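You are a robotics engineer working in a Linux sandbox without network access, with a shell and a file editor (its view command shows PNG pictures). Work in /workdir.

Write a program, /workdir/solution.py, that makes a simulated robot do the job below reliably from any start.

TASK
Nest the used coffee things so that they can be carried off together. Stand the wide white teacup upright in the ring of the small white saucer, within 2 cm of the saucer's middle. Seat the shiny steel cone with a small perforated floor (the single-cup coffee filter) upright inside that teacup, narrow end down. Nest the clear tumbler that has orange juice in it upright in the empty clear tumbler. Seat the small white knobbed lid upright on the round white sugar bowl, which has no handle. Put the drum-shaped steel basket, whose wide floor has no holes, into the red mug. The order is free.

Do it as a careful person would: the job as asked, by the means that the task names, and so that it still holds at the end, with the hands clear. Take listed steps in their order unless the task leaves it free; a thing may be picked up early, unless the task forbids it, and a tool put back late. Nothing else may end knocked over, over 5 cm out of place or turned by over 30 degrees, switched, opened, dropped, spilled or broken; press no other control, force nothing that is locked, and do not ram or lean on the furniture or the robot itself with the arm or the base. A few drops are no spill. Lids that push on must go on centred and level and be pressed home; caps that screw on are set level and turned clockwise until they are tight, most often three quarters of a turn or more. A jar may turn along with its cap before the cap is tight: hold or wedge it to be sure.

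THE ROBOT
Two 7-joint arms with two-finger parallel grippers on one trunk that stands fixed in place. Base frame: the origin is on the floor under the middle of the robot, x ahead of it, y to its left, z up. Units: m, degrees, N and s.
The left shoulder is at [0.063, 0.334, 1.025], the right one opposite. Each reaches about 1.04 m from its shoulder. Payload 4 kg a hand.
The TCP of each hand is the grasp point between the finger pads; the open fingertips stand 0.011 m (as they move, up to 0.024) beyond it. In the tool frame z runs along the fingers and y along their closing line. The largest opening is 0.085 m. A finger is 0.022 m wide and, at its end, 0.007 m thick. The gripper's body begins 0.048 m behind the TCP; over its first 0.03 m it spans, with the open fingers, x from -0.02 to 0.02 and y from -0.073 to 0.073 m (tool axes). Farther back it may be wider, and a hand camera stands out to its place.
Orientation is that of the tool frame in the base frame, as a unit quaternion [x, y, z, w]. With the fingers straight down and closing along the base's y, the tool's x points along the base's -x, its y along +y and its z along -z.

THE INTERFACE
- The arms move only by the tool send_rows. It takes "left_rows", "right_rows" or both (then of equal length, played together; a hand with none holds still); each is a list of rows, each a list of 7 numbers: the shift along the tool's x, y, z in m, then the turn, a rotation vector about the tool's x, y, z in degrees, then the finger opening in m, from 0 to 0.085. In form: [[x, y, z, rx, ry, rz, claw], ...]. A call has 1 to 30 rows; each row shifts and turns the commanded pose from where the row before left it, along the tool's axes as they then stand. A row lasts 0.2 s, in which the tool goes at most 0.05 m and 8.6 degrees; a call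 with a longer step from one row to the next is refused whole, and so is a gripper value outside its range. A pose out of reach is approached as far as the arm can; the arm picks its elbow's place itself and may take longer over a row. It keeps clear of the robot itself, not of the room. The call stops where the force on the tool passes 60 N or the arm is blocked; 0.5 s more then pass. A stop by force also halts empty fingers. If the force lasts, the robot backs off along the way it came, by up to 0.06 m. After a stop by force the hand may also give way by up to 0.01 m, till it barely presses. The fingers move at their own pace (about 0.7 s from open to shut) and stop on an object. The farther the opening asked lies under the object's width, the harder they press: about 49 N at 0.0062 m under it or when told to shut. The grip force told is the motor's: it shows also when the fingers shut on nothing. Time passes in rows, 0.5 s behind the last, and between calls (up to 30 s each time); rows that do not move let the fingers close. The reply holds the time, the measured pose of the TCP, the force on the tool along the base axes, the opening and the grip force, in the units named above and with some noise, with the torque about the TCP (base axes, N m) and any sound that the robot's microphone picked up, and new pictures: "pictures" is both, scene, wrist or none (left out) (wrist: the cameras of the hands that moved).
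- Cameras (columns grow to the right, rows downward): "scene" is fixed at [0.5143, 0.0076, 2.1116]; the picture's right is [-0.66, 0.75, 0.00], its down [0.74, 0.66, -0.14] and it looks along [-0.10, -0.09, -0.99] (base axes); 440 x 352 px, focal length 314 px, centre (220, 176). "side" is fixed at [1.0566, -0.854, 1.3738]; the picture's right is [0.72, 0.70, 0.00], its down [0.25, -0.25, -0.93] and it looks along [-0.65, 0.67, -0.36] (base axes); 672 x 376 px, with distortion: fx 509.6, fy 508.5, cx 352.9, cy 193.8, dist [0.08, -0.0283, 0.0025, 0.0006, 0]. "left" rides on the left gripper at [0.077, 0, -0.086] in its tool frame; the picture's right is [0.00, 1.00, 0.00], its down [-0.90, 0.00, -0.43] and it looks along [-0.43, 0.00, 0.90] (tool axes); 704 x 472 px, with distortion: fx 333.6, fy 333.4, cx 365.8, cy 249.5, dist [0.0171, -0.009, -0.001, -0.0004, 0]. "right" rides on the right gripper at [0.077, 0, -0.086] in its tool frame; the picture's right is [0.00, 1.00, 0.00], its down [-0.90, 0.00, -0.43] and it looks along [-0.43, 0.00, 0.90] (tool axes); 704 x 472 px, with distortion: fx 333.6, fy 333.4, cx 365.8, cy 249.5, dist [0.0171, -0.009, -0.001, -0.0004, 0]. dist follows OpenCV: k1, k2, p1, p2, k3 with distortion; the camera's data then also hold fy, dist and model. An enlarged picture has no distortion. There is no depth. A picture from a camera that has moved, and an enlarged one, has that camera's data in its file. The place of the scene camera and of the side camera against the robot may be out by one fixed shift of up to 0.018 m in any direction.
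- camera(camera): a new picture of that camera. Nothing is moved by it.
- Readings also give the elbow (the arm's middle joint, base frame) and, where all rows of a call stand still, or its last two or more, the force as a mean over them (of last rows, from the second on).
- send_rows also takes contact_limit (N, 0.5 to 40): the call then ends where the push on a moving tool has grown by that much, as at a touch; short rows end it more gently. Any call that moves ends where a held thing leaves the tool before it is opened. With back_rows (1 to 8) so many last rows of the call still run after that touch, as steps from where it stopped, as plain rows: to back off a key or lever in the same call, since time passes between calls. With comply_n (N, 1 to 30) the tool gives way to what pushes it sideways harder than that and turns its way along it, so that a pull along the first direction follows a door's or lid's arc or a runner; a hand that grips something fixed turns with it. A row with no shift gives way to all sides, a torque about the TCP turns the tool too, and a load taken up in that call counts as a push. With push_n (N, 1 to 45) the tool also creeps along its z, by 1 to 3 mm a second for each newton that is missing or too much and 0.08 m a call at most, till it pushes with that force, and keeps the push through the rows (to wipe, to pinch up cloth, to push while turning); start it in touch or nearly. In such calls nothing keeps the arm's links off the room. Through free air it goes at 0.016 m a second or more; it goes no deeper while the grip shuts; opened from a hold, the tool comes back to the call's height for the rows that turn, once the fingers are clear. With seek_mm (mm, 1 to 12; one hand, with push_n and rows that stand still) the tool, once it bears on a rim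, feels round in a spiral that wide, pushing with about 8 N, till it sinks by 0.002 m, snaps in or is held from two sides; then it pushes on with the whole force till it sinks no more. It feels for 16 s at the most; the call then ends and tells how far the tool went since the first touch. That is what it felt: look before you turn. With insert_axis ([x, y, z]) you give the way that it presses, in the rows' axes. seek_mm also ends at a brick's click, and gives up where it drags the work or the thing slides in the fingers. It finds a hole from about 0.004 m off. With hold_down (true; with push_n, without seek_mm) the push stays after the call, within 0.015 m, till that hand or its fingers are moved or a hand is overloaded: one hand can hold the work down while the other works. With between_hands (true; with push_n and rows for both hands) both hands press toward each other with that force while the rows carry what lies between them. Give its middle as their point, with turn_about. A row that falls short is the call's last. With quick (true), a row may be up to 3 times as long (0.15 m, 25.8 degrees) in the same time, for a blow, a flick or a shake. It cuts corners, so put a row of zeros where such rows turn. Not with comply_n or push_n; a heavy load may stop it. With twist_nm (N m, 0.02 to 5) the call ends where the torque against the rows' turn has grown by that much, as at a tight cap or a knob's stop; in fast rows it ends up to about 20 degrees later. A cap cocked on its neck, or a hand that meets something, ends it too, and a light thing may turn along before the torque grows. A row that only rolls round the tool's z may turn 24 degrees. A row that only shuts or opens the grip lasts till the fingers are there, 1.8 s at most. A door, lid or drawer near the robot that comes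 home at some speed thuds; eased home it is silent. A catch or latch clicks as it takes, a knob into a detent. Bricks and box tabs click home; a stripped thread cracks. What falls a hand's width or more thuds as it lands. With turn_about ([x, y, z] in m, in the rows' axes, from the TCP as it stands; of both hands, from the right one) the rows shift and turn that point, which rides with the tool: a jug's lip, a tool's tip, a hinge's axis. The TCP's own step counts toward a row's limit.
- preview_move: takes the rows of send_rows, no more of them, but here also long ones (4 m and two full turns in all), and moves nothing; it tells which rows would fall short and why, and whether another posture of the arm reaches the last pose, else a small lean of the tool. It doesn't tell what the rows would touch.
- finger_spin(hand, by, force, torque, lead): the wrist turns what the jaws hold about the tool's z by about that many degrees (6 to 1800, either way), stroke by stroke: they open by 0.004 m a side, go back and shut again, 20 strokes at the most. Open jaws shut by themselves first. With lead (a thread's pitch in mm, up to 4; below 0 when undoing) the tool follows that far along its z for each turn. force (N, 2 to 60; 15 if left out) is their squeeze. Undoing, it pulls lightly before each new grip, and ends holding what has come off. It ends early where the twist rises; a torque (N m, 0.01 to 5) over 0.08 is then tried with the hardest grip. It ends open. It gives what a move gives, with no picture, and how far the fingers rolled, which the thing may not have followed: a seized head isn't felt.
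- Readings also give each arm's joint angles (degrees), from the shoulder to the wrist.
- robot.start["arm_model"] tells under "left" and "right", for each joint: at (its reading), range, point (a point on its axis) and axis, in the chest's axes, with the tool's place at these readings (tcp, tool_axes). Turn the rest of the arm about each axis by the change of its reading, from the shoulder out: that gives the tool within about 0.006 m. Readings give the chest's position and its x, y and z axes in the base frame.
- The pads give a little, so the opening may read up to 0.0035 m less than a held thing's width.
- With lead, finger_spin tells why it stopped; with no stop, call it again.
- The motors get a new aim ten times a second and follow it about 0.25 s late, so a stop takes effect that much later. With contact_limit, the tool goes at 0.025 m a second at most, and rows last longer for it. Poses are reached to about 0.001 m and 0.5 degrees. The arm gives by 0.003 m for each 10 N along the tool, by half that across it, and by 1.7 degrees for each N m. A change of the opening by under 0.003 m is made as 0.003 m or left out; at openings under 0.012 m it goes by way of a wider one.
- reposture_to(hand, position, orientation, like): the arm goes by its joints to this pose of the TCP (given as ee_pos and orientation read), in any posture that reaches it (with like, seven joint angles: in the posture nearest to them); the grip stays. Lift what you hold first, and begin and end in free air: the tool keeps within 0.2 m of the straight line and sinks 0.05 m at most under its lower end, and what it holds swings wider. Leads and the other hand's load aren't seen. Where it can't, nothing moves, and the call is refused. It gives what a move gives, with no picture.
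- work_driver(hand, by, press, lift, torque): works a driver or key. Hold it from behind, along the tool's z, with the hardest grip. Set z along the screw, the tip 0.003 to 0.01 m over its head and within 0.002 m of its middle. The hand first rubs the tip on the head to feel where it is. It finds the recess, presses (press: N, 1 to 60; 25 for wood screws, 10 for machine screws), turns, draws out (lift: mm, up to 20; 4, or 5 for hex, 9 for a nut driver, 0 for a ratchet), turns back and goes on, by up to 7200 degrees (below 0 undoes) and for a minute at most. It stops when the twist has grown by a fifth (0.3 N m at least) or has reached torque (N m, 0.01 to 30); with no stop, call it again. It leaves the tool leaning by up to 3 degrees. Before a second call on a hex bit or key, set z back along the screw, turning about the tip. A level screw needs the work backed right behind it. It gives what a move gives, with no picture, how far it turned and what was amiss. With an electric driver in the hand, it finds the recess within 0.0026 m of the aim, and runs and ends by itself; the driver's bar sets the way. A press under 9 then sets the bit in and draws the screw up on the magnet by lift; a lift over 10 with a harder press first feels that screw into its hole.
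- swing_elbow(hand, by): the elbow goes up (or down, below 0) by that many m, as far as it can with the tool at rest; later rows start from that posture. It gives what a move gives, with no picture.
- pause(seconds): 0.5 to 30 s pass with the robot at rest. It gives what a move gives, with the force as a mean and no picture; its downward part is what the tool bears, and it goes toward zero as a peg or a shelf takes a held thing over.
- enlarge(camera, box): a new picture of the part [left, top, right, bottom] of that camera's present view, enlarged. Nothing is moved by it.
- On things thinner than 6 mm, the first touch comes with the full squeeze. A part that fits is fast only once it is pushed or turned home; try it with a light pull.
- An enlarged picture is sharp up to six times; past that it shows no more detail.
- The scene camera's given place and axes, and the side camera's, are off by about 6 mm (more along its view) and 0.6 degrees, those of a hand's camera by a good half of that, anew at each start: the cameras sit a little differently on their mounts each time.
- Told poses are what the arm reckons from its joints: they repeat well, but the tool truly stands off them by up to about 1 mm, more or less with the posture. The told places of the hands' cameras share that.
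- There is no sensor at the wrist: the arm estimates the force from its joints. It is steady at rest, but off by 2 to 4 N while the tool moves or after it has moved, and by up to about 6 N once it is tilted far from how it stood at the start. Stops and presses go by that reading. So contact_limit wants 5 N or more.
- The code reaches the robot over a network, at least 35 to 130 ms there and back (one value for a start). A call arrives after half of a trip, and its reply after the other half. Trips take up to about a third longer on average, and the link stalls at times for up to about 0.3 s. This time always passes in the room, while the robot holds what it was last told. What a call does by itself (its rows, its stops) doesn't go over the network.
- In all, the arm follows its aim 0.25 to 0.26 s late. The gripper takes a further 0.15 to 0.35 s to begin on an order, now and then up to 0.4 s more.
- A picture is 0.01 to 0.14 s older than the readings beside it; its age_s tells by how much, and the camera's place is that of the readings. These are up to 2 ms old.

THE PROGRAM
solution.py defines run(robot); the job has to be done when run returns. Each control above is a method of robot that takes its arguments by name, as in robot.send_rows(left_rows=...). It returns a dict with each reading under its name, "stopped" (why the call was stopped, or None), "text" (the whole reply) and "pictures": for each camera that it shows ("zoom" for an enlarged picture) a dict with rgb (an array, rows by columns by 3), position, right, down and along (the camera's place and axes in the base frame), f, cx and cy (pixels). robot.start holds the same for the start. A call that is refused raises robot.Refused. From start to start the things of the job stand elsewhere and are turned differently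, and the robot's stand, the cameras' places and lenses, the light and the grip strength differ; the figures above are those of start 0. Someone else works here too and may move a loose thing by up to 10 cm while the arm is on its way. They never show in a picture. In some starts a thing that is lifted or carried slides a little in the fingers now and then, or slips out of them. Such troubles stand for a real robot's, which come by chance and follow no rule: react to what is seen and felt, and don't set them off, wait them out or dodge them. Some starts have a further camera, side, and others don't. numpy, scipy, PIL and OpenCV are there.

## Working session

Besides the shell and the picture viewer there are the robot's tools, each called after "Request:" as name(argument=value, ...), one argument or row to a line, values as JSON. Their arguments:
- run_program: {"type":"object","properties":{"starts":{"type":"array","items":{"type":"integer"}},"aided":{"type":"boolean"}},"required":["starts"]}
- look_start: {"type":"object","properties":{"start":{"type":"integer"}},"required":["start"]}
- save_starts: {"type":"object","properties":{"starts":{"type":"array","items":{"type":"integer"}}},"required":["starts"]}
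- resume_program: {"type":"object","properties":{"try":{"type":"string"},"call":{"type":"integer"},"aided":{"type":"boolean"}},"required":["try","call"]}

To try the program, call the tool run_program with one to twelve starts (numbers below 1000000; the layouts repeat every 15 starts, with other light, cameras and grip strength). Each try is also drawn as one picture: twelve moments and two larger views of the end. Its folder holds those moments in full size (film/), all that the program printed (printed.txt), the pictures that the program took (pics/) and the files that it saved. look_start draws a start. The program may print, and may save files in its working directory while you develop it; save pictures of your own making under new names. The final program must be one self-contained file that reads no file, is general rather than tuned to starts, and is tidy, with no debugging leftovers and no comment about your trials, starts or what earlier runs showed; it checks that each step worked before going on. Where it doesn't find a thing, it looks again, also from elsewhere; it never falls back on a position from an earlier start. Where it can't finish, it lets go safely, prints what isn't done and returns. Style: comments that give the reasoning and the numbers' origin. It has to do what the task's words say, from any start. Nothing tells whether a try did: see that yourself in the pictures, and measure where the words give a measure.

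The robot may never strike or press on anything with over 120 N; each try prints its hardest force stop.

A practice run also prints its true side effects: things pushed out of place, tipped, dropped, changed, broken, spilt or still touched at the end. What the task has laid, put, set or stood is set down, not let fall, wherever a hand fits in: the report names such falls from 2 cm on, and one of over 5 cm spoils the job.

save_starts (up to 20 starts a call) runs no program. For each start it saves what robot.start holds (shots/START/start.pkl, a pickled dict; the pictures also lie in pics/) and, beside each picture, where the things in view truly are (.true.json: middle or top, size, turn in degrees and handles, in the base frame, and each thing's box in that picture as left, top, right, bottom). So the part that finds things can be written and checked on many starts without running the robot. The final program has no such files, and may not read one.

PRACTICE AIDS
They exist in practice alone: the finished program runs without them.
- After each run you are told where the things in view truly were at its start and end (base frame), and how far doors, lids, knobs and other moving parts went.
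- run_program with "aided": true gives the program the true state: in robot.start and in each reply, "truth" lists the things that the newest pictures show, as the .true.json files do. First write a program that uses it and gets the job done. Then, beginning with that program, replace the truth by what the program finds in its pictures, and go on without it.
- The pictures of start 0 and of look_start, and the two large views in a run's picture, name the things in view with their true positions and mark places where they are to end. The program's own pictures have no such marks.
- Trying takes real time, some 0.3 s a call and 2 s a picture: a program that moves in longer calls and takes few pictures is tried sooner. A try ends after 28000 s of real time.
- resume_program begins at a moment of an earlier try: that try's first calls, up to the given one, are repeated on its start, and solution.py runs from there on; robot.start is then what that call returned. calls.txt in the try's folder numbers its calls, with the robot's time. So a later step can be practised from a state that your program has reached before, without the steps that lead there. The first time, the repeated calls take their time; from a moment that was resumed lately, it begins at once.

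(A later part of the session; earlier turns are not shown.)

```bash
cd /workdir; ls; wc -l src/*.py; cat src/a_geometry.py src/b_vision.py
```

```text
pics
runs
shots
solution.py
src
src_v1
start0
tools
view
  114 src/a_geometry.py
  149 src/b_vision.py
  137 src/c_search.py
  151 src/d_hand.py
  113 src/e_plan.py
  334 src/f_job.py
  998 total
"""Nest the used coffee things.

All nine things are round, so each is found by the circles that its edges draw in the pictures of
the hand cameras. Every move of a thing goes the same way: look, grip, lift, look at how it hangs,
look at its host, lower it by feel, let go, and look whether it sits. A step that fails is begun
again from what is then seen. Units are m, degrees and N, in the base frame.
"""
from collections import namedtuple
from contextlib import suppress
from itertools import combinations, product

import cv2
import numpy as np
from scipy import ndimage
from scipy.spatial.transform import Rotation

UP = np.array([0.0, 0.0, 1.0])

# ---------------------------------------------------------------------------------------------
# The things
# ---------------------------------------------------------------------------------------------

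# Sizes as triangulated from hand camera pictures. rings: (radius, height over the foot) of the
# circles that show as edges, the rim first. mouth: the radius of the opening through which a
# basket's lower rings show. handle: (reach from the axis, height of its top).
Shape = namedtuple("Shape", "label radius height rings mouth handle", defaults=[None, None])
TUMBLER_RIM = [(0.0400, 0.0912), (0.0374, 0.0918)]
SHAPES = {
    "saucer": Shape("saucer", 0.075, 0.021, [(0.0747, 0.0200)]),
    "teacup": Shape("teacup", 0.044, 0.0624, [(0.0440, 0.0620), (0.0412, 0.0620)], handle=(0.069, 0.055)),
    "bowl": Shape("sugar bowl", 0.0445, 0.065, [(0.0387, 0.0650), (0.0353, 0.0650), (0.0448, 0.0330)]),
    "lid": Shape("lid", 0.0395, 0.036, [(0.0390, 0.0095), (0.0095, 0.0320)]),
    "mug": Shape("red mug", 0.040, 0.095, [(0.0384, 0.0945), (0.0360, 0.0945)], handle=(0.077, 0.082)),
    "juice": Shape("tumbler with juice", 0.040, 0.092, TUMBLER_RIM + [(0.0340, 0.0215)]),
    "glass": Shape("empty tumbler", 0.040, 0.092, TUMBLER_RIM),
    "cone": Shape("cone filter", 0.0345, 0.026,
                  [(0.0340, 0.0260), (0.0297, 0.0255), (0.0283, 0.0155), (0.0195, 0.0080)], mouth=0.029),
    "drum": Shape("drum basket", 0.0345, 0.0234,
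                  [(0.0343, 0.0235), (0.0293, 0.0230), (0.0260, 0.0030)], mouth=0.029),
}


def unit(v):
    return v / np.linalg.norm(v, axis=-1, keepdims=True)


def heading(degrees):
    """The level unit vector, or vectors, at that angle from the base's x."""
    a = np.radians(degrees)
    return np.stack([np.cos(a), np.sin(a), np.zeros_like(a)], axis=-1)


def bearing(v):
    return np.degrees(np.arctan2(v[1], v[0]))


def apart(a, b):
    """The distance as seen from above."""
    return np.linalg.norm((a - b)[..., :2], axis=-1)


def turn_between(a, b):
    """The least rotation that brings direction a onto direction b."""
    return Rotation.align_vectors(b, a)[0].as_matrix()


class Thing:
    """Where a thing is: the middle of its foot, its axis and the bearing of its handle."""

    def __init__(self, kind, foot, axis=UP, handle=None):
        self.kind, self.shape = kind, SHAPES[kind]
        self.foot, self.axis, self.handle = np.array(foot, float), np.array(axis, float), handle

    def at(self, height):
        return self.foot + height * self.axis

    def shifted(self, by):
        return Thing(self.kind, self.foot + by, self.axis, self.handle)

    @property
    def top(self):
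        return self.at(self.shape.height)

    @property
    def tilt(self):
        return np.degrees(np.arccos(min(1.0, self.axis[2])))


# ---------------------------------------------------------------------------------------------
# The hand's shape
# ---------------------------------------------------------------------------------------------

CAMERA_IN_TOOL = np.array([0.077, 0.0, -0.086])
OPEN = 0.085


def fingertip(gap):
    """How far the fingertips stand beyond the TCP: they swing on 0.057 m links, from 0.024 m
    when nearly shut to 0.011 m when open."""
    return 0.024 - 0.0572 * (1 - np.sqrt(1 - ((gap - 0.012) / 0.1144) ** 2))


def box_corners(xs, ys, zs):
    return np.array(list(product(xs, ys, zs)))


def finger_parts(gap):
    """Both fingers as convex pieces (their corners in the tool frame): pad, knuckle and link."""
    end, inner = fingertip(gap), gap / 2
    sections = [box_corners((-0.011, 0.011), (inner, inner + 0.011), [end]),
                box_corners((-0.012, 0.012), (inner, inner + 0.014), [end - 0.033]),
                box_corners((-0.018, 0.018), (inner - 0.002, inner + 0.026), [end - 0.050]),
                box_corners((-0.020, 0.020), (0.005, 0.073), [-0.070])]
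    return [np.vstack(pair) * [1, side, 1] for pair in zip(sections, sections[1:]) for side in (1, -1)]


# ---------------------------------------------------------------------------------------------
# Seeing
# ---------------------------------------------------------------------------------------------

class View:
    """A hand camera's picture, with its geometry and the directions of its edges."""

    def __init__(self, picture, hand, tcp, tool, gap, mount):
        self.rgb, self.hand = picture["rgb"], hand
        self.matrix = np.array([[picture["f"], 0, picture["cx"]],
                                [0, picture.get("fy", picture["f"]), picture["cy"]], [0, 0, 1.0]])
        self.distortion = np.array(picture.get("dist", np.zeros(5)), float)
        self.told_place = np.array(picture["position"], float)
        self.told_axes = Rotation.from_matrix(
            np.column_stack([picture["right"], picture["down"], picture["along"]])).as_matrix()
        self.set_mount(mount)
        # In logarithms an edge is as strong in shade as in light; 16 levels keep the grain of
        # the darkest parts down.
        self.log = np.log(self.rgb.astype(np.float32) + 16)
        self.edges = edge_directions(self.log)
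        self.free = np.ones(self.rgb.shape[:2], np.float32)
        for part in finger_parts(gap):
            self.hide(tcp + part @ tool.T)

    def set_mount(self, mount):
        """Correct the told pose by a shift and a turn (radians) in the camera's own axes."""
        self.place = self.told_place + self.told_axes @ mount[:3]
        self.axes = self.told_axes @ Rotation.from_rotvec(mount[3:]).as_matrix()

    def hide(self, points):
        """Leave out the part of the picture that the hull of these points covers."""
        hull = cv2.convexHull(self.project(points).astype(np.int32))
        cv2.fillConvexPoly(self.free, hull, 0)
        cv2.polylines(self.free, [hull], True, 0, 6)

    def project(self, points):
        c = ((points - self.place) @ self.axes).astype(np.float32)
        # The lens model holds only near the picture, so far points are kept just outside of it.
        x, y = (np.clip(c[..., i] / np.maximum(c[..., 2], 1e-3), -1.6, 1.6) for i in (0, 1))
        k1, k2, p1, p2, k3 = self.distortion.tolist()
        (fx, _, cx), (_, fy, cy), _ = self.matrix.tolist()
        r2 = x * x + y * y
        k = 1 + r2 * (k1 + r2 * (k2 + r2 * k3))
        return np.stack([fx * (x * k + 2 * p1 * x * y + p2 * (r2 + 2 * x * x)) + cx,
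                         fy * (y * k + 2 * p2 * x * y + p1 * (r2 + 2 * y * y)) + cy], axis=-1)

    def rays(self, pixels):
        flat = cv2.undistortPoints(np.array(pixels, float).reshape(-1, 1, 2), self.matrix, self.distortion)
        return np.column_stack([flat.reshape(-1, 2), np.ones(len(flat))])

    def sees(self, point):
        """Whether the point is in the picture and seen from less than 50 degrees off the plumb."""
        return unit(self.place - point)[2] > 0.64 and sample(self.free, self.project(point[None])) > 0.5

    def along_edges(self, pixels, tangents):
        """For each pixel, how well an edge runs along the tangent (-1 to 1), and whether it is in view."""
        u, v = tangents[..., 0], tangents[..., 1]
        field, free = sample(self.edges, pixels), sample(self.free, pixels)
        return free * (field[..., 0] * (v * v - u * u) - field[..., 1] * 2 * u * v) / (u * u + v * v + 1e-9), free


def sample(image, pixels):
    values = cv2.remap(image, pixels.reshape(-1, pixels.shape[-2], 2), None, cv2.INTER_LINEAR)
    return values.reshape(pixels.shape[:-1] + image.shape[2:])


def edge_directions(image):
    """The direction across the edge at each pixel, as cosine and sine of twice its angle.

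    Dividing by the contrast round about lets a faint rim count like a strong one, and still leaves
    a crest on the edge's middle. Slopes under 2 % a pixel are grain and fade out.
    """
    du, dv = cv2.Scharr(image, -1, 1, 0) / 32, cv2.Scharr(image, -1, 0, 1) / 32
    uu, vv, uv = (du * du).mean(2), (dv * dv).mean(2), (du * dv).mean(2)
    power = uu + vv
    scale = 0.7 * power + 0.3 * cv2.GaussianBlur(power, (0, 0), 2.0) + 0.02 ** 2
    return np.dstack([(uu - vv) / scale, 2 * uv / scale])


def circles(rings, feet, axes, count=72):
    """Points on the rings for each pose: an array of poses by rings by count by 3."""
    first = unit(np.cross([0.0, 1.0, 0.0], axes))
    turn = heading(np.linspace(0, 360, count, endpoint=False))
    spokes = turn @ np.stack([first, np.cross(axes, first), axes], axis=1)
    radii, heights = np.array(rings).T[:, :, None, None]
    return feet[:, None, None] + radii * spokes[:, None] + heights * axes[:, None, None]


def ring_evidence(shape, feet, axes, views):
    """For each pose, how well the shape's rings lie on edges: about 0.7 for a match and 0 for granite."""
    points, total, seen = circles(shape.rings, feet, axes), 0.0, 0.0
    depths = shape.height - np.array(shape.rings)[:, 1:]
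    for view in views:
        pixels = view.project(points)
        agree, free = view.along_edges(pixels, np.roll(pixels, 1, 2) - np.roll(pixels, -1, 2))
        if shape.mouth:
            # Follow each ray up to the rim's plane, for the first pose alone: the others lie near it.
            ways = view.place - points[0]
            exits = points[0] + ways * (depths / (ways @ axes[0]))[..., None] - feet[0] - shape.height * axes[0]
            shown = (depths < 0.002) | (np.linalg.norm(exits, axis=-1) < shape.mouth)
            agree, free = agree * shown, free * shown
        total, seen = total + agree.mean((1, 2)), seen + free.mean((1, 2))
    # The added fifth of a view keeps a short arc from scoring like a whole ring.
    return total / (seen + 0.2)


def fit(thing, views, shift, rise=0.0, tilt=0.0):
    """The pose near the thing's that fits the views best, and its evidence.

    shift, rise and tilt tell how far the pose may well be off. A cloud of poses is drawn, then
    drawn again round its best members, which copes with the side peaks that double edges make.
    """
    pivot = thing.shape.rings[0][1]
    spread = np.array([shift, shift, rise, np.radians(tilt), np.radians(tilt)])
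    random = np.random.default_rng(0)
    size = 150 * 2 ** (np.count_nonzero(spread) - 2)

    def poses(steps):
        axes = unit(thing.axis + (steps * spread)[:, 3:] @ np.eye(3)[:2])
        return thing.at(pivot) + (steps * spread)[:, :3] - pivot * axes, axes

    best = np.zeros((1, 5))
    steps = random.normal(size=(4 * size, 5))
    for _ in range(9):
        steps = np.vstack([best, steps * (spread > 0)])
        # The small pull toward the first guess settles what the picture leaves open.
        merit = ring_evidence(thing.shape, *poses(steps), views) - 0.004 * (steps ** 2).sum(1)
        best = steps[np.argsort(-merit)[:size // 12]]
        steps = best[random.integers(len(best), size=size)] + 0.7 * random.multivariate_normal(
            np.zeros(5), np.cov(best.T) + 1e-4 * np.eye(5), size)
    feet, axes = poses(best.mean(0, keepdims=True))
    return Thing(thing.kind, feet[0], axes[0], thing.handle), ring_evidence(thing.shape, feet, axes, views)[0]


def fit_lower(thing, views, drop, tilt):
    """Like fit, for a thing that may also have sunk by up to that drop."""
    return max((fit(thing.shifted(-depth * UP), views, 0.003, 0.003, tilt) for depth in np.arange(0, drop, 0.01)),
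               key=lambda result: result[1])


def convincing(thing, evidence, share=1.0):
    """Whether the evidence reaches that share of what tells the thing from granite and other things.

    In a survey, crockery and glass score over 0.65 and their likenesses under 0.5. Steel mirrors
    its surroundings, so it scores less: over 0.45, against 0.3.
    """
    return evidence > share * (0.37 if thing.shape.mouth else 0.52)
```

```bash
cd /workdir; cat src/c_search.py src/d_hand.py src/e_plan.py
```

```text
def calibrate(views):
    """Each camera's true place on its mount, and the counter's height, from the granite's speckle.

    A speck that two pictures show must come out at one point of the counter. The unknowns are held
    to the errors stated for this robot: 3 mm and 0.3 degrees for a mount, and a fraction of a
    millimetre for each posture of the arm. Returns (mounts, height), or None with too few specks.
    """
    sift = cv2.SIFT_create(nfeatures=2500, contrastThreshold=0.012, enable_precise_upscale=True)
    specks = []
    for view in views:
        # Vivid colour is cloth or crockery, which lies above the counter.
        stone = cv2.cvtColor(cv2.blur(view.rgb, (9, 9)), cv2.COLOR_RGB2HSV)[..., 1] < 170
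        keys, looks = sift.detectAndCompute(cv2.cvtColor(view.rgb, cv2.COLOR_RGB2GRAY),
                                            (stone * view.free).astype(np.uint8))
        specks.append((view.rays([key.pt for key in keys]), looks) if len(keys) > 1 else None)
    pairs, rays = [], []
    for a, b in combinations([i for i, found in enumerate(specks) if found], 2):
        matches = [first for first, second in cv2.BFMatcher().knnMatch(specks[a][1], specks[b][1], k=2)
                   if first.distance < 0.7 * second.distance]
        for match in sorted(matches, key=lambda m: m.distance)[:150]:
            pairs.append((a, b))
            rays.append((specks[a][0][match.queryIdx], specks[b][0][match.trainIdx]))
    if len(pairs) < 200:
        return None
    pairs, rays = np.array(pairs), np.array(rays)
    is_right = [int(view.hand == "right") for view in views]
    told_places = np.array([view.told_place for view in views])
    told_axes = np.array([view.told_axes for view in views])

    def misses(x):
        """In pixels. x holds the height, the two mounts and each view's own error."""
        fixes = x[1:13].reshape(2, 6)[is_right] + x[13:].reshape(-1, 6)
        places = (told_places + np.einsum("nij,nj->ni", told_axes, fixes[:, :3]))[pairs]
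        axes = (told_axes @ Rotation.from_rotvec(fixes[:, 3:]).as_matrix())[pairs]
        ways = np.einsum("nkij,nkj->nki", axes, rays)
        depths = (x[0] - places[..., 2]) / ways[..., 2]
        hits = places + ways * depths[..., None]
        return (hits[:, 0, :2] - hits[:, 1, :2]) / depths.mean(1, keepdims=True) * views[0].matrix[0, 0]

    def agreeing(x, pixels):
        return np.count_nonzero(np.linalg.norm(misses(x), axis=1) < pixels)

    prior = np.r_[np.inf, np.tile(np.repeat([0.003, 0.005], 3), 2),
                  np.tile(np.repeat([0.0004, 0.0007], 3), len(views))] ** -2.0
    x = max((np.r_[height, np.zeros(len(prior) - 1)] for height in np.arange(0.6, 1.1, 0.005)),
            key=lambda guess: agreeing(guess, 8))
    # Gauss-Newton steps, each less forgiving of false matches than the last.
    for noise in (8, 4, 2, 1, 0.5, 0.3, 0.3, 0.3):
        miss = misses(x)
        weights = np.repeat(1 / (noise ** 2 + (miss ** 2).sum(1)), 2)
        slopes = np.array([(misses(x + nudge) - miss).ravel() / 1e-6 for nudge in 1e-6 * np.eye(len(x))])
        x = x - np.linalg.solve((slopes * weights) @ slopes.T + np.diag(prior),
                                (slopes * weights) @ miss.ravel() + prior * x)
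    return ({"left": x[1:7], "right": x[7:13]}, x[0]) if agreeing(x, 1) >= 200 else None


def rim_candidates(shape, views, counter, middle, reach):
    """The likeliest places on the counter, within reach (x, y) of the middle, for that shape's rim."""
    cell, (radius, height) = 0.0015, shape.rings[0]
    x, y = (np.arange(m - r - radius, m + r + radius, cell) for m, r in zip(middle, reach))
    plane = np.stack([*np.meshgrid(x, y), np.full((len(y), len(x)), counter + height)], axis=-1)
    # Redrawn on the rim's plane, the rim is the same circle in every view, so the views add up.
    total = np.zeros(plane.shape, np.float32)
    for view in views:
        pixels = view.project(plane)
        free = cv2.erode(sample(view.free, pixels), None) * (unit(view.place - plane)[..., 2] > 0.64)
        total += np.dstack([edge_directions(sample(view.log, pixels)), np.ones_like(free)]) * free[..., None]
    half = int(radius / cell) + 3
    v, u = np.mgrid[-half:half + 1, -half:half + 1] * cell
    band = np.exp(-0.5 * ((np.hypot(u, v) - radius) / 0.001) ** 2)
    twice = 2 * np.arctan2(v, u)
    cosine, sine, seen = (cv2.filter2D(total[..., i], -1, band * wave / band.sum(), borderType=cv2.BORDER_CONSTANT)
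                          for i, wave in enumerate((np.cos(twice), np.sin(twice), 1.0)))
    score = (cosine + sine) / (seen + 0.5)
    peaks = (score == ndimage.maximum_filter(score, 21)) & (score > 0.2)
    return (plane[peaks] - height * UP)[np.argsort(-score[peaks])[:6]]


def colour_share(points, normals, views, test):
    """The share of these surface points, where they face a camera, whose colour passes the test."""
    passed = weight = 0.0
    for view in views:
        pixels = view.project(points)
        facing = sample(view.free, pixels) * np.maximum(0, (unit(view.place - points) * normals).sum(1))
        passed += (facing * test(*(sample(view.rgb, pixels).T + 10.0))).sum()
        weight += facing.sum()
    return passed / (weight + 1e-6)


def colours_fit(thing, views):
    """Mug and tumblers have rims of nearly one size, and the juice is as wide as a basket, so colour decides.

    On granite, red is under 1.5 times green and green under 1.5 times blue, whatever the light.
    """
    spokes = heading(np.arange(0, 360, 15))
    red = colour_share(thing.at(0.06) + 0.039 * spokes, spokes, views,
                       lambda r, g, b: (r > 1.5 * g) & (r * b > 1.15 * g * g))
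    orange = colour_share(thing.at(0.015) + 0.012 * spokes, UP, views,
                          lambda r, g, b: (r > 3 * b) & (g > 1.5 * b))
    if thing.kind == "mug":
        return red > 0.5
    return red < 0.5 and (orange > 0.5) == (thing.kind == "juice")


def handle_bearing(cup, views):
    """From above, the teacup's handle is a strap 0.01 m wide whose two edges run out from the wall."""
    reach, height = cup.shape.handle
    bearings = np.arange(0, 360, 3)
    out, across = heading(bearings)[:, None], heading(bearings + 90)[:, None]
    along = np.linspace(cup.shape.radius + 0.005, reach - 0.007, 8)[:, None]
    score = 0.0
    for view, side in product(views, (0.005, -0.005)):
        points = cup.at(height - 0.004) + along * out + side * across
        pixels = view.project(points)
        score += view.along_edges(pixels, view.project(points + 0.002 * out) - pixels)[0].sum(1)
    return bearings[np.argmax(ndimage.gaussian_filter1d(score, 1, mode="wrap"))]


def search(kind, views, counter, middle, reach, others):
    """The thing of that kind that these views show upright on the counter, clear of the others, or None."""
    best, best_score = None, 0.0
    for foot in rim_candidates(SHAPES[kind], views, counter, middle, reach):
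        showing = [view for view in views if view.sees(foot + SHAPES[kind].height * UP)]
        if len(showing) < 2 or any(apart(foot, other.foot) < other.shape.radius for other in others):
            continue
        thing, score = fit(Thing(kind, foot), showing, 0.002)
        # The baskets share their flange: only the rings inside of it tell them apart.
        twin = {"cone": "drum", "drum": "cone"}.get(kind)
        if twin and fit(Thing(twin, foot), showing, 0.002)[1] > score:
            continue
        if score > best_score and convincing(thing, score) and colours_fit(thing, showing):
            best, best_score = thing, score
            if kind == "teacup":
                thing.handle = handle_bearing(thing, showing)
    return best


# ---------------------------------------------------------------------------------------------
# Moving
# ---------------------------------------------------------------------------------------------

UPPER_ARM, FOREARM, WRIST = 0.4208, 0.3143, 0.3095  # link lengths, from the robot's arm model
SHOULDERS = {"left": np.array([0.063, 0.334, 1.025]), "right": np.array([0.063, -0.334, 1.025])}
FINGERS_DOWN = np.diag([-1.0, 1.0, -1.0])


class Setback(Exception):
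    """A step did not work out; the job goes on from a fresh look."""


def tool_frame(yaw, pitch=0.0, roll=0.0):
    """Fingers down, turned by yaw. Pitch tips them toward the camera's side, roll toward a finger's."""
    return (Rotation.from_euler("z", yaw, degrees=True).as_matrix() @ FINGERS_DOWN
            @ Rotation.from_euler("YX", [pitch, roll], degrees=True).as_matrix())


class Hand:
    """One arm, moved to poses that are given in the base frame."""

    def __init__(self, robot, name):
        self.robot, self.name, self.shoulder = robot, name, SHOULDERS[name]
        self.side = np.sign(self.shoulder[1])
        self.mount = np.zeros(6)
        self.read(robot.start)
        self.gap_asked = min(self.gap, OPEN)
        self.carried = None  # kind, foot and axis of the held thing in the tool frame

    def read(self, reply):
        self.tcp = np.array(reply[self.name + "_ee_pos"], float)
        self.tool = Rotation.from_quat(reply[self.name + "_orientation"]).as_matrix()
        self.gap = reply[self.name + "_finger_gap"]
        self.winding = abs(reply[self.name + "_joint angles"][2])

    @property
    def load(self):
        """The held thing as it now hangs, or None."""
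        if self.carried:
            kind, foot, axis = self.carried
            return Thing(kind, self.tcp + self.tool @ foot, self.tool @ axis)
        return None

    @load.setter
    def load(self, thing):
        self.carried = thing and (thing.kind, (thing.foot - self.tcp) @ self.tool, thing.axis @ self.tool)

    def pose_for(self, foot, tool):
        """TCP and tool axes, near those given, at which the load stands upright with its foot there."""
        _, foot_in_tool, axis_in_tool = self.carried
        tool = turn_between(tool @ axis_in_tool, UP) @ tool
        return foot - tool @ foot_in_tool, tool

    def view(self, reply=None):
        reply = reply or self.robot.camera(camera=self.name)
        return View(reply["pictures"][self.name], self.name, self.tcp, self.tool, self.gap, self.mount)

    def angles(self, tcp, tool):
        """Yaw, pitch and roll. The wrist's stop lies where the yaw is the arm's own bearing, so the
        yaw is counted up from there and a turn between two poses never crosses it."""
        yaw, pitch, roll = Rotation.from_matrix(tool @ FINGERS_DOWN).as_euler("ZYX", degrees=True)
        arm = bearing(tcp - self.shoulder)
        return np.array([arm + (yaw - arm) % 360, pitch, -roll])

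    def reaches(self, tcp, tool):
        """With the elbow up: the arm stays just short of straight, the wrist within its 117 degrees of bend."""
        to_wrist = tcp - WRIST * tool[:, 2] - self.shoulder
        span = np.linalg.norm(to_wrist)
        if not 0.3 < span < UPPER_ARM + FOREARM - 0.01:
            return False
        slope = np.arcsin(to_wrist[2] / span) - np.arccos(
            (FOREARM ** 2 + span ** 2 - UPPER_ARM ** 2) / (2 * FOREARM * span))
        forearm = np.cos(slope) * heading(bearing(to_wrist)) + np.sin(slope) * UP
        return forearm @ tool[:, 2] > np.cos(np.radians(114))

    def leaned(self, tcp, tool):
        """The tool's axes, with the fingers leaning outward as little as it takes to reach the point."""
        hinge = heading(bearing(tcp - self.shoulder) - 90)
        for lean in range(0, 40, 2):
            tried = Rotation.from_rotvec(lean * hinge, degrees=True).as_matrix() @ tool
            if self.reaches(tcp, tried):
                return tried
        return tool

    def send(self, rows, **options):
        """Play the rows; returns why they were stopped, or None."""
        for first in range(0, len(rows), 30):
            reply = self.robot.send_rows(**{self.name + "_rows": rows[first:first + 30]}, **options)
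            self.read(reply)
            if reply["stopped"]:
                return reply["stopped"]
        return None

    def rows_to(self, tcp, tool, shares):
        """Rows that end at these shares of the straight way to the pose."""
        start, goal = self.angles(self.tcp, self.tool), self.angles(tcp, tool)
        rows, place, axes = [], self.tcp, self.tool
        for share in shares:
            next_place = self.tcp + share * (tcp - self.tcp)
            next_axes = tool_frame(*(start + share * (goal - start)))
            turn = Rotation.from_matrix(axes.T @ next_axes).as_rotvec(degrees=True)
            rows.append([*((next_place - place) @ axes).tolist(), *turn.tolist(), float(self.gap_asked)])
            place, axes = next_place, next_axes
        return rows

    def move(self, tcp, tool=None, step=0.045):
        """Go through free air, by at most that step a row."""
        tool = self.leaned(tcp, self.tool if tool is None else tool)
        turn = np.abs(self.angles(tcp, tool) - self.angles(self.tcp, self.tool)).sum()
        count = max(np.linalg.norm(tcp - self.tcp) / step, turn / 8.4)
        # A load is eased in and out, on a cosine whose top speed is pi / 2 times its mean.
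        count = int(count * (np.pi / 2 if self.carried else 1)) + 1
        shares = np.arange(1, count + 1) / count
        stopped = self.send(self.rows_to(tcp, tool, (1 - np.cos(np.pi * shares)) / 2 if self.carried else shares))
        if stopped:
            raise Setback(f"the {self.name} arm was stopped: {stopped}")
        if np.linalg.norm(tcp - self.tcp) > 0.01:
            raise Setback(f"the {self.name} arm fell short")

    def feel(self, tcp, tool=None, step=0.002):
        """Go slowly till the pose or a touch; returns whether something was touched.

        6 N lies just above the noise of the force reading.
        """
        count = int(np.linalg.norm(tcp - self.tcp) / step) + 1
        rows = self.rows_to(tcp, self.tool if tool is None else tool, np.arange(1, count + 1) / count)
        return bool(self.send(rows, contact_limit=6))

    def fingers(self, gap):
        self.gap_asked = gap
        self.send([[0, 0, 0, 0, 0, 0, gap]] * 3)

    def bed_in(self):
        """Press the load straight down with 4 N while turning it 10 degrees and back about the plumb."""
        plumb = self.tool[2]
        self.send([[0, 0, 0, *(turn * plumb).tolist(), self.gap_asked] for turn in [1.25] * 8 + [-1.25] * 8],
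                  push_n=4, insert_axis=(-plumb).tolist())

    def unwind(self):
        """Go back to the plain posture, with the whole arm in one upright plane.

        While the upper arm stands upright, joints 1 and 3 turn about one line and can creep against
        each other till one meets its stop.
        """
        plain = [float(-self.side * bearing(self.tcp - self.shoulder)), 15, 0, 70, 0, 95, 0]
        with suppress(self.robot.Refused):
            self.read(self.robot.reposture_to(hand=self.name, position=self.tcp.tolist(), like=plain,
                                              orientation=Rotation.from_matrix(self.tool).as_quat().tolist()))


# ---------------------------------------------------------------------------------------------
# Planning
# ---------------------------------------------------------------------------------------------

# How a thing is taken. The hand aims at the point that lies `height` over the thing's foot and
# `aside` from its axis, and puts that point `depth` beyond the TCP. The fingers come with the
# opening `enter` and go to `hold`; `width` is what they then read. The thing may hang askew by
# about `swing`. Each grip is as deep as the thing allows, so that a slide does not lose it.
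Grip = namedtuple("Grip", "height aside depth roll pitches enter hold width swing")
GRIPS = {
    # The teacup is wider than the hand opens: pinch its wall, rolled with its flare. The tips go
    # 0.027 m deep, which is still over the cone's flange if that should sit in it.
    "teacup": Grip(0.0624, 0.0425, -0.003, 8, (0,), 0.030, 0.0, 0.0048, 4),
    # No finger fits between a basket and its host, so the fingers spread inside the basket. Their
    # joints give, which makes a soft hold that the opening does not show. The tips go down to the
    # basket's floor or taper, where the upright wall bears on their backs.
    "cone": Grip(0.0145, 0.0, fingertip(0.037), 0, (0, 10), 0.020, 0.037, None, 3),
    "drum": Grip(0.0064, 0.0, fingertip(0.037), 0, (0, 10), 0.020, 0.037, None, 3),
    # The knob lies 0.01 m up the pads, which keeps the tips off the dome. The lid hangs level from it.
    "lid": Grip(0.031, 0.0, 0.014, 0, (10, 20), 0.040, 0.0, 0.0195, 0),
    # The rim lies at the pads' upper end, 0.025 m behind the TCP; the fingers' links begin there.
    "juice": Grip(0.067, 0.0, 0.0, 0, (0, 15), OPEN, 0.0, 0.079, 3),
}

# Where a thing ends, in the order of work: hosts before what they carry, the tallest stack last.
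# Seated, its foot is `height` over the host's, give or take `slack`; one that has caught on a rim
# is higher than that. It may be `play` off the host's axis and lean by `tilt`, and may `sink` on.
Seat = namedtuple("Seat", "host height slack play tilt sink", defaults=[0.0])
SEATS = {
    "teacup": Seat("saucer", 0.006, 0.0035, 0.010, 5),
    "cone": Seat("teacup", 0.007, 0.005, 0.008, 8),
    # On the bowl's rim, the lid's skirt holds it 0.007 m higher.
    "lid": Seat("bowl", 0.058, 0.0035, 0.004, 4),
    # This is as deep as the knuckles let the hand into the mug. The basket then wedges 0.009 m
    # lower or, a little aslant, glides on to the floor.
    "drum": Seat("mug", 0.0536, 0.005, 0.008, 25, 0.05),
    # The tumblers hardly taper, so one wedges in the other after 0.018 m.
    "juice": Seat("glass", 0.074, 0.009, 0.006, 10),
}

# The gripper's body, its camera and the box opposite, as points in the tool frame.
HAND_BODY = np.vstack([box_corners((-0.02, 0.02), (-0.04, 0.0, 0.04), [-0.048]),
                       box_corners((-0.055, 0.0, 0.05, 0.10), (-0.035, 0.035), [-0.075])])


def hand_points(tcp, tool, gap):
    return tcp + np.vstack(finger_parts(gap) + [HAND_BODY]) @ tool.T


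def clearance(points, thing, body=True):
    """How far the points stay from the thing's handle and body, each taken as an upright cylinder."""
    cylinders = [(thing.foot, thing.shape.radius, thing.shape.height)] if body else []
    if thing.shape.handle:
        reach, height = thing.shape.handle
        if thing.handle is None:
            cylinders.append((thing.foot, reach, height))
        else:
            cylinders.append((thing.foot + (reach - 0.015) * heading(thing.handle), 0.015, height))
    return min((np.maximum(apart(points, foot) - radius, points[:, 2] - foot[2] - height).min()
                for foot, radius, height in cylinders), default=np.inf)


def overlap(kind):
    """How far the fingertips reach down past the thing's top."""
    grip = GRIPS[kind]
    return fingertip(grip.width or grip.hold) - grip.depth + SHAPES[kind].height - grip.height


def grip_pose(thing, yaw, pitch, side):
    """TCP and tool axes that take the thing; side tells at which finger a pinched thing hangs."""
    grip, lean = GRIPS[thing.kind], turn_between(UP, thing.axis)
    tool = lean @ tool_frame(yaw, pitch, -side * grip.roll)
    aim = thing.at(grip.height) - side * grip.aside * lean @ tool_frame(yaw)[:, 1]
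    return aim - grip.depth * tool[:, 2], tool


def pose_cost(hand, tcp, tool, gap, handled, others):
    """Low for a pose with room round the hand and the wrist far from its stop; infinite out of reach."""
    yaw = hand.angles(tcp, tool)[0] - bearing(tcp - hand.shoulder)
    # Reach is also needed 0.03 m higher, where the fingers or the load come free.
    if abs(yaw - 180) > 150 or not hand.reaches(tcp + 0.03 * UP, tool):
        return np.inf
    points = hand_points(tcp, tool, gap)
    room = min([clearance(points, other) for other in others] + [clearance(points, handled, False)])
    return (max(0.0, 0.03 - room) / 0.01) ** 2 + ((yaw - 180) / 120) ** 2


def seated(kind, host):
    return Thing(kind, host.at(SEATS[kind].height))


def plan(hands, thing, host, others):
    """The best hand for a move, its stance (yaw, pitch, side) for taking, and its axes for placing."""
    grip, goal = GRIPS[thing.kind], seated(thing.kind, host)
    yaws = np.arange(0, 360, 15)
    best_cost, best = np.inf, None
    for hand, pitch, side in product(hands, grip.pitches, (1, -1) if grip.aside else (1,)):
        take, put = (np.array([pose_cost(hand, *grip_pose(at, yaw, pitch, side), grip.enter, handled, rest)
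                               for yaw in yaws])
                     for at, handled, rest in ((thing, thing, others + [host]), (goal, host, others)))
        turn = (yaws[:, None] - yaws + 180) % 360 - 180
        stretch = sum(apart(at.foot, hand.shoulder) for at in (thing, host))
        # A basket's soft hold is surest with upright fingers.
        cost = take[:, None] + put + (turn / 120) ** 2 + 3 * stretch + (0.0 if grip.width else 0.5 * pitch)
        first, second = np.unravel_index(np.argmin(cost), cost.shape)
        if cost[first, second] < best_cost:
            best_cost = cost[first, second]
            best = hand, (yaws[first], pitch, side), grip_pose(goal, yaws[second], pitch, side)[1]
    if best is None:
        raise Setback(f"no hand reaches both the {thing.shape.label} and the {host.shape.label}")
    return best
```

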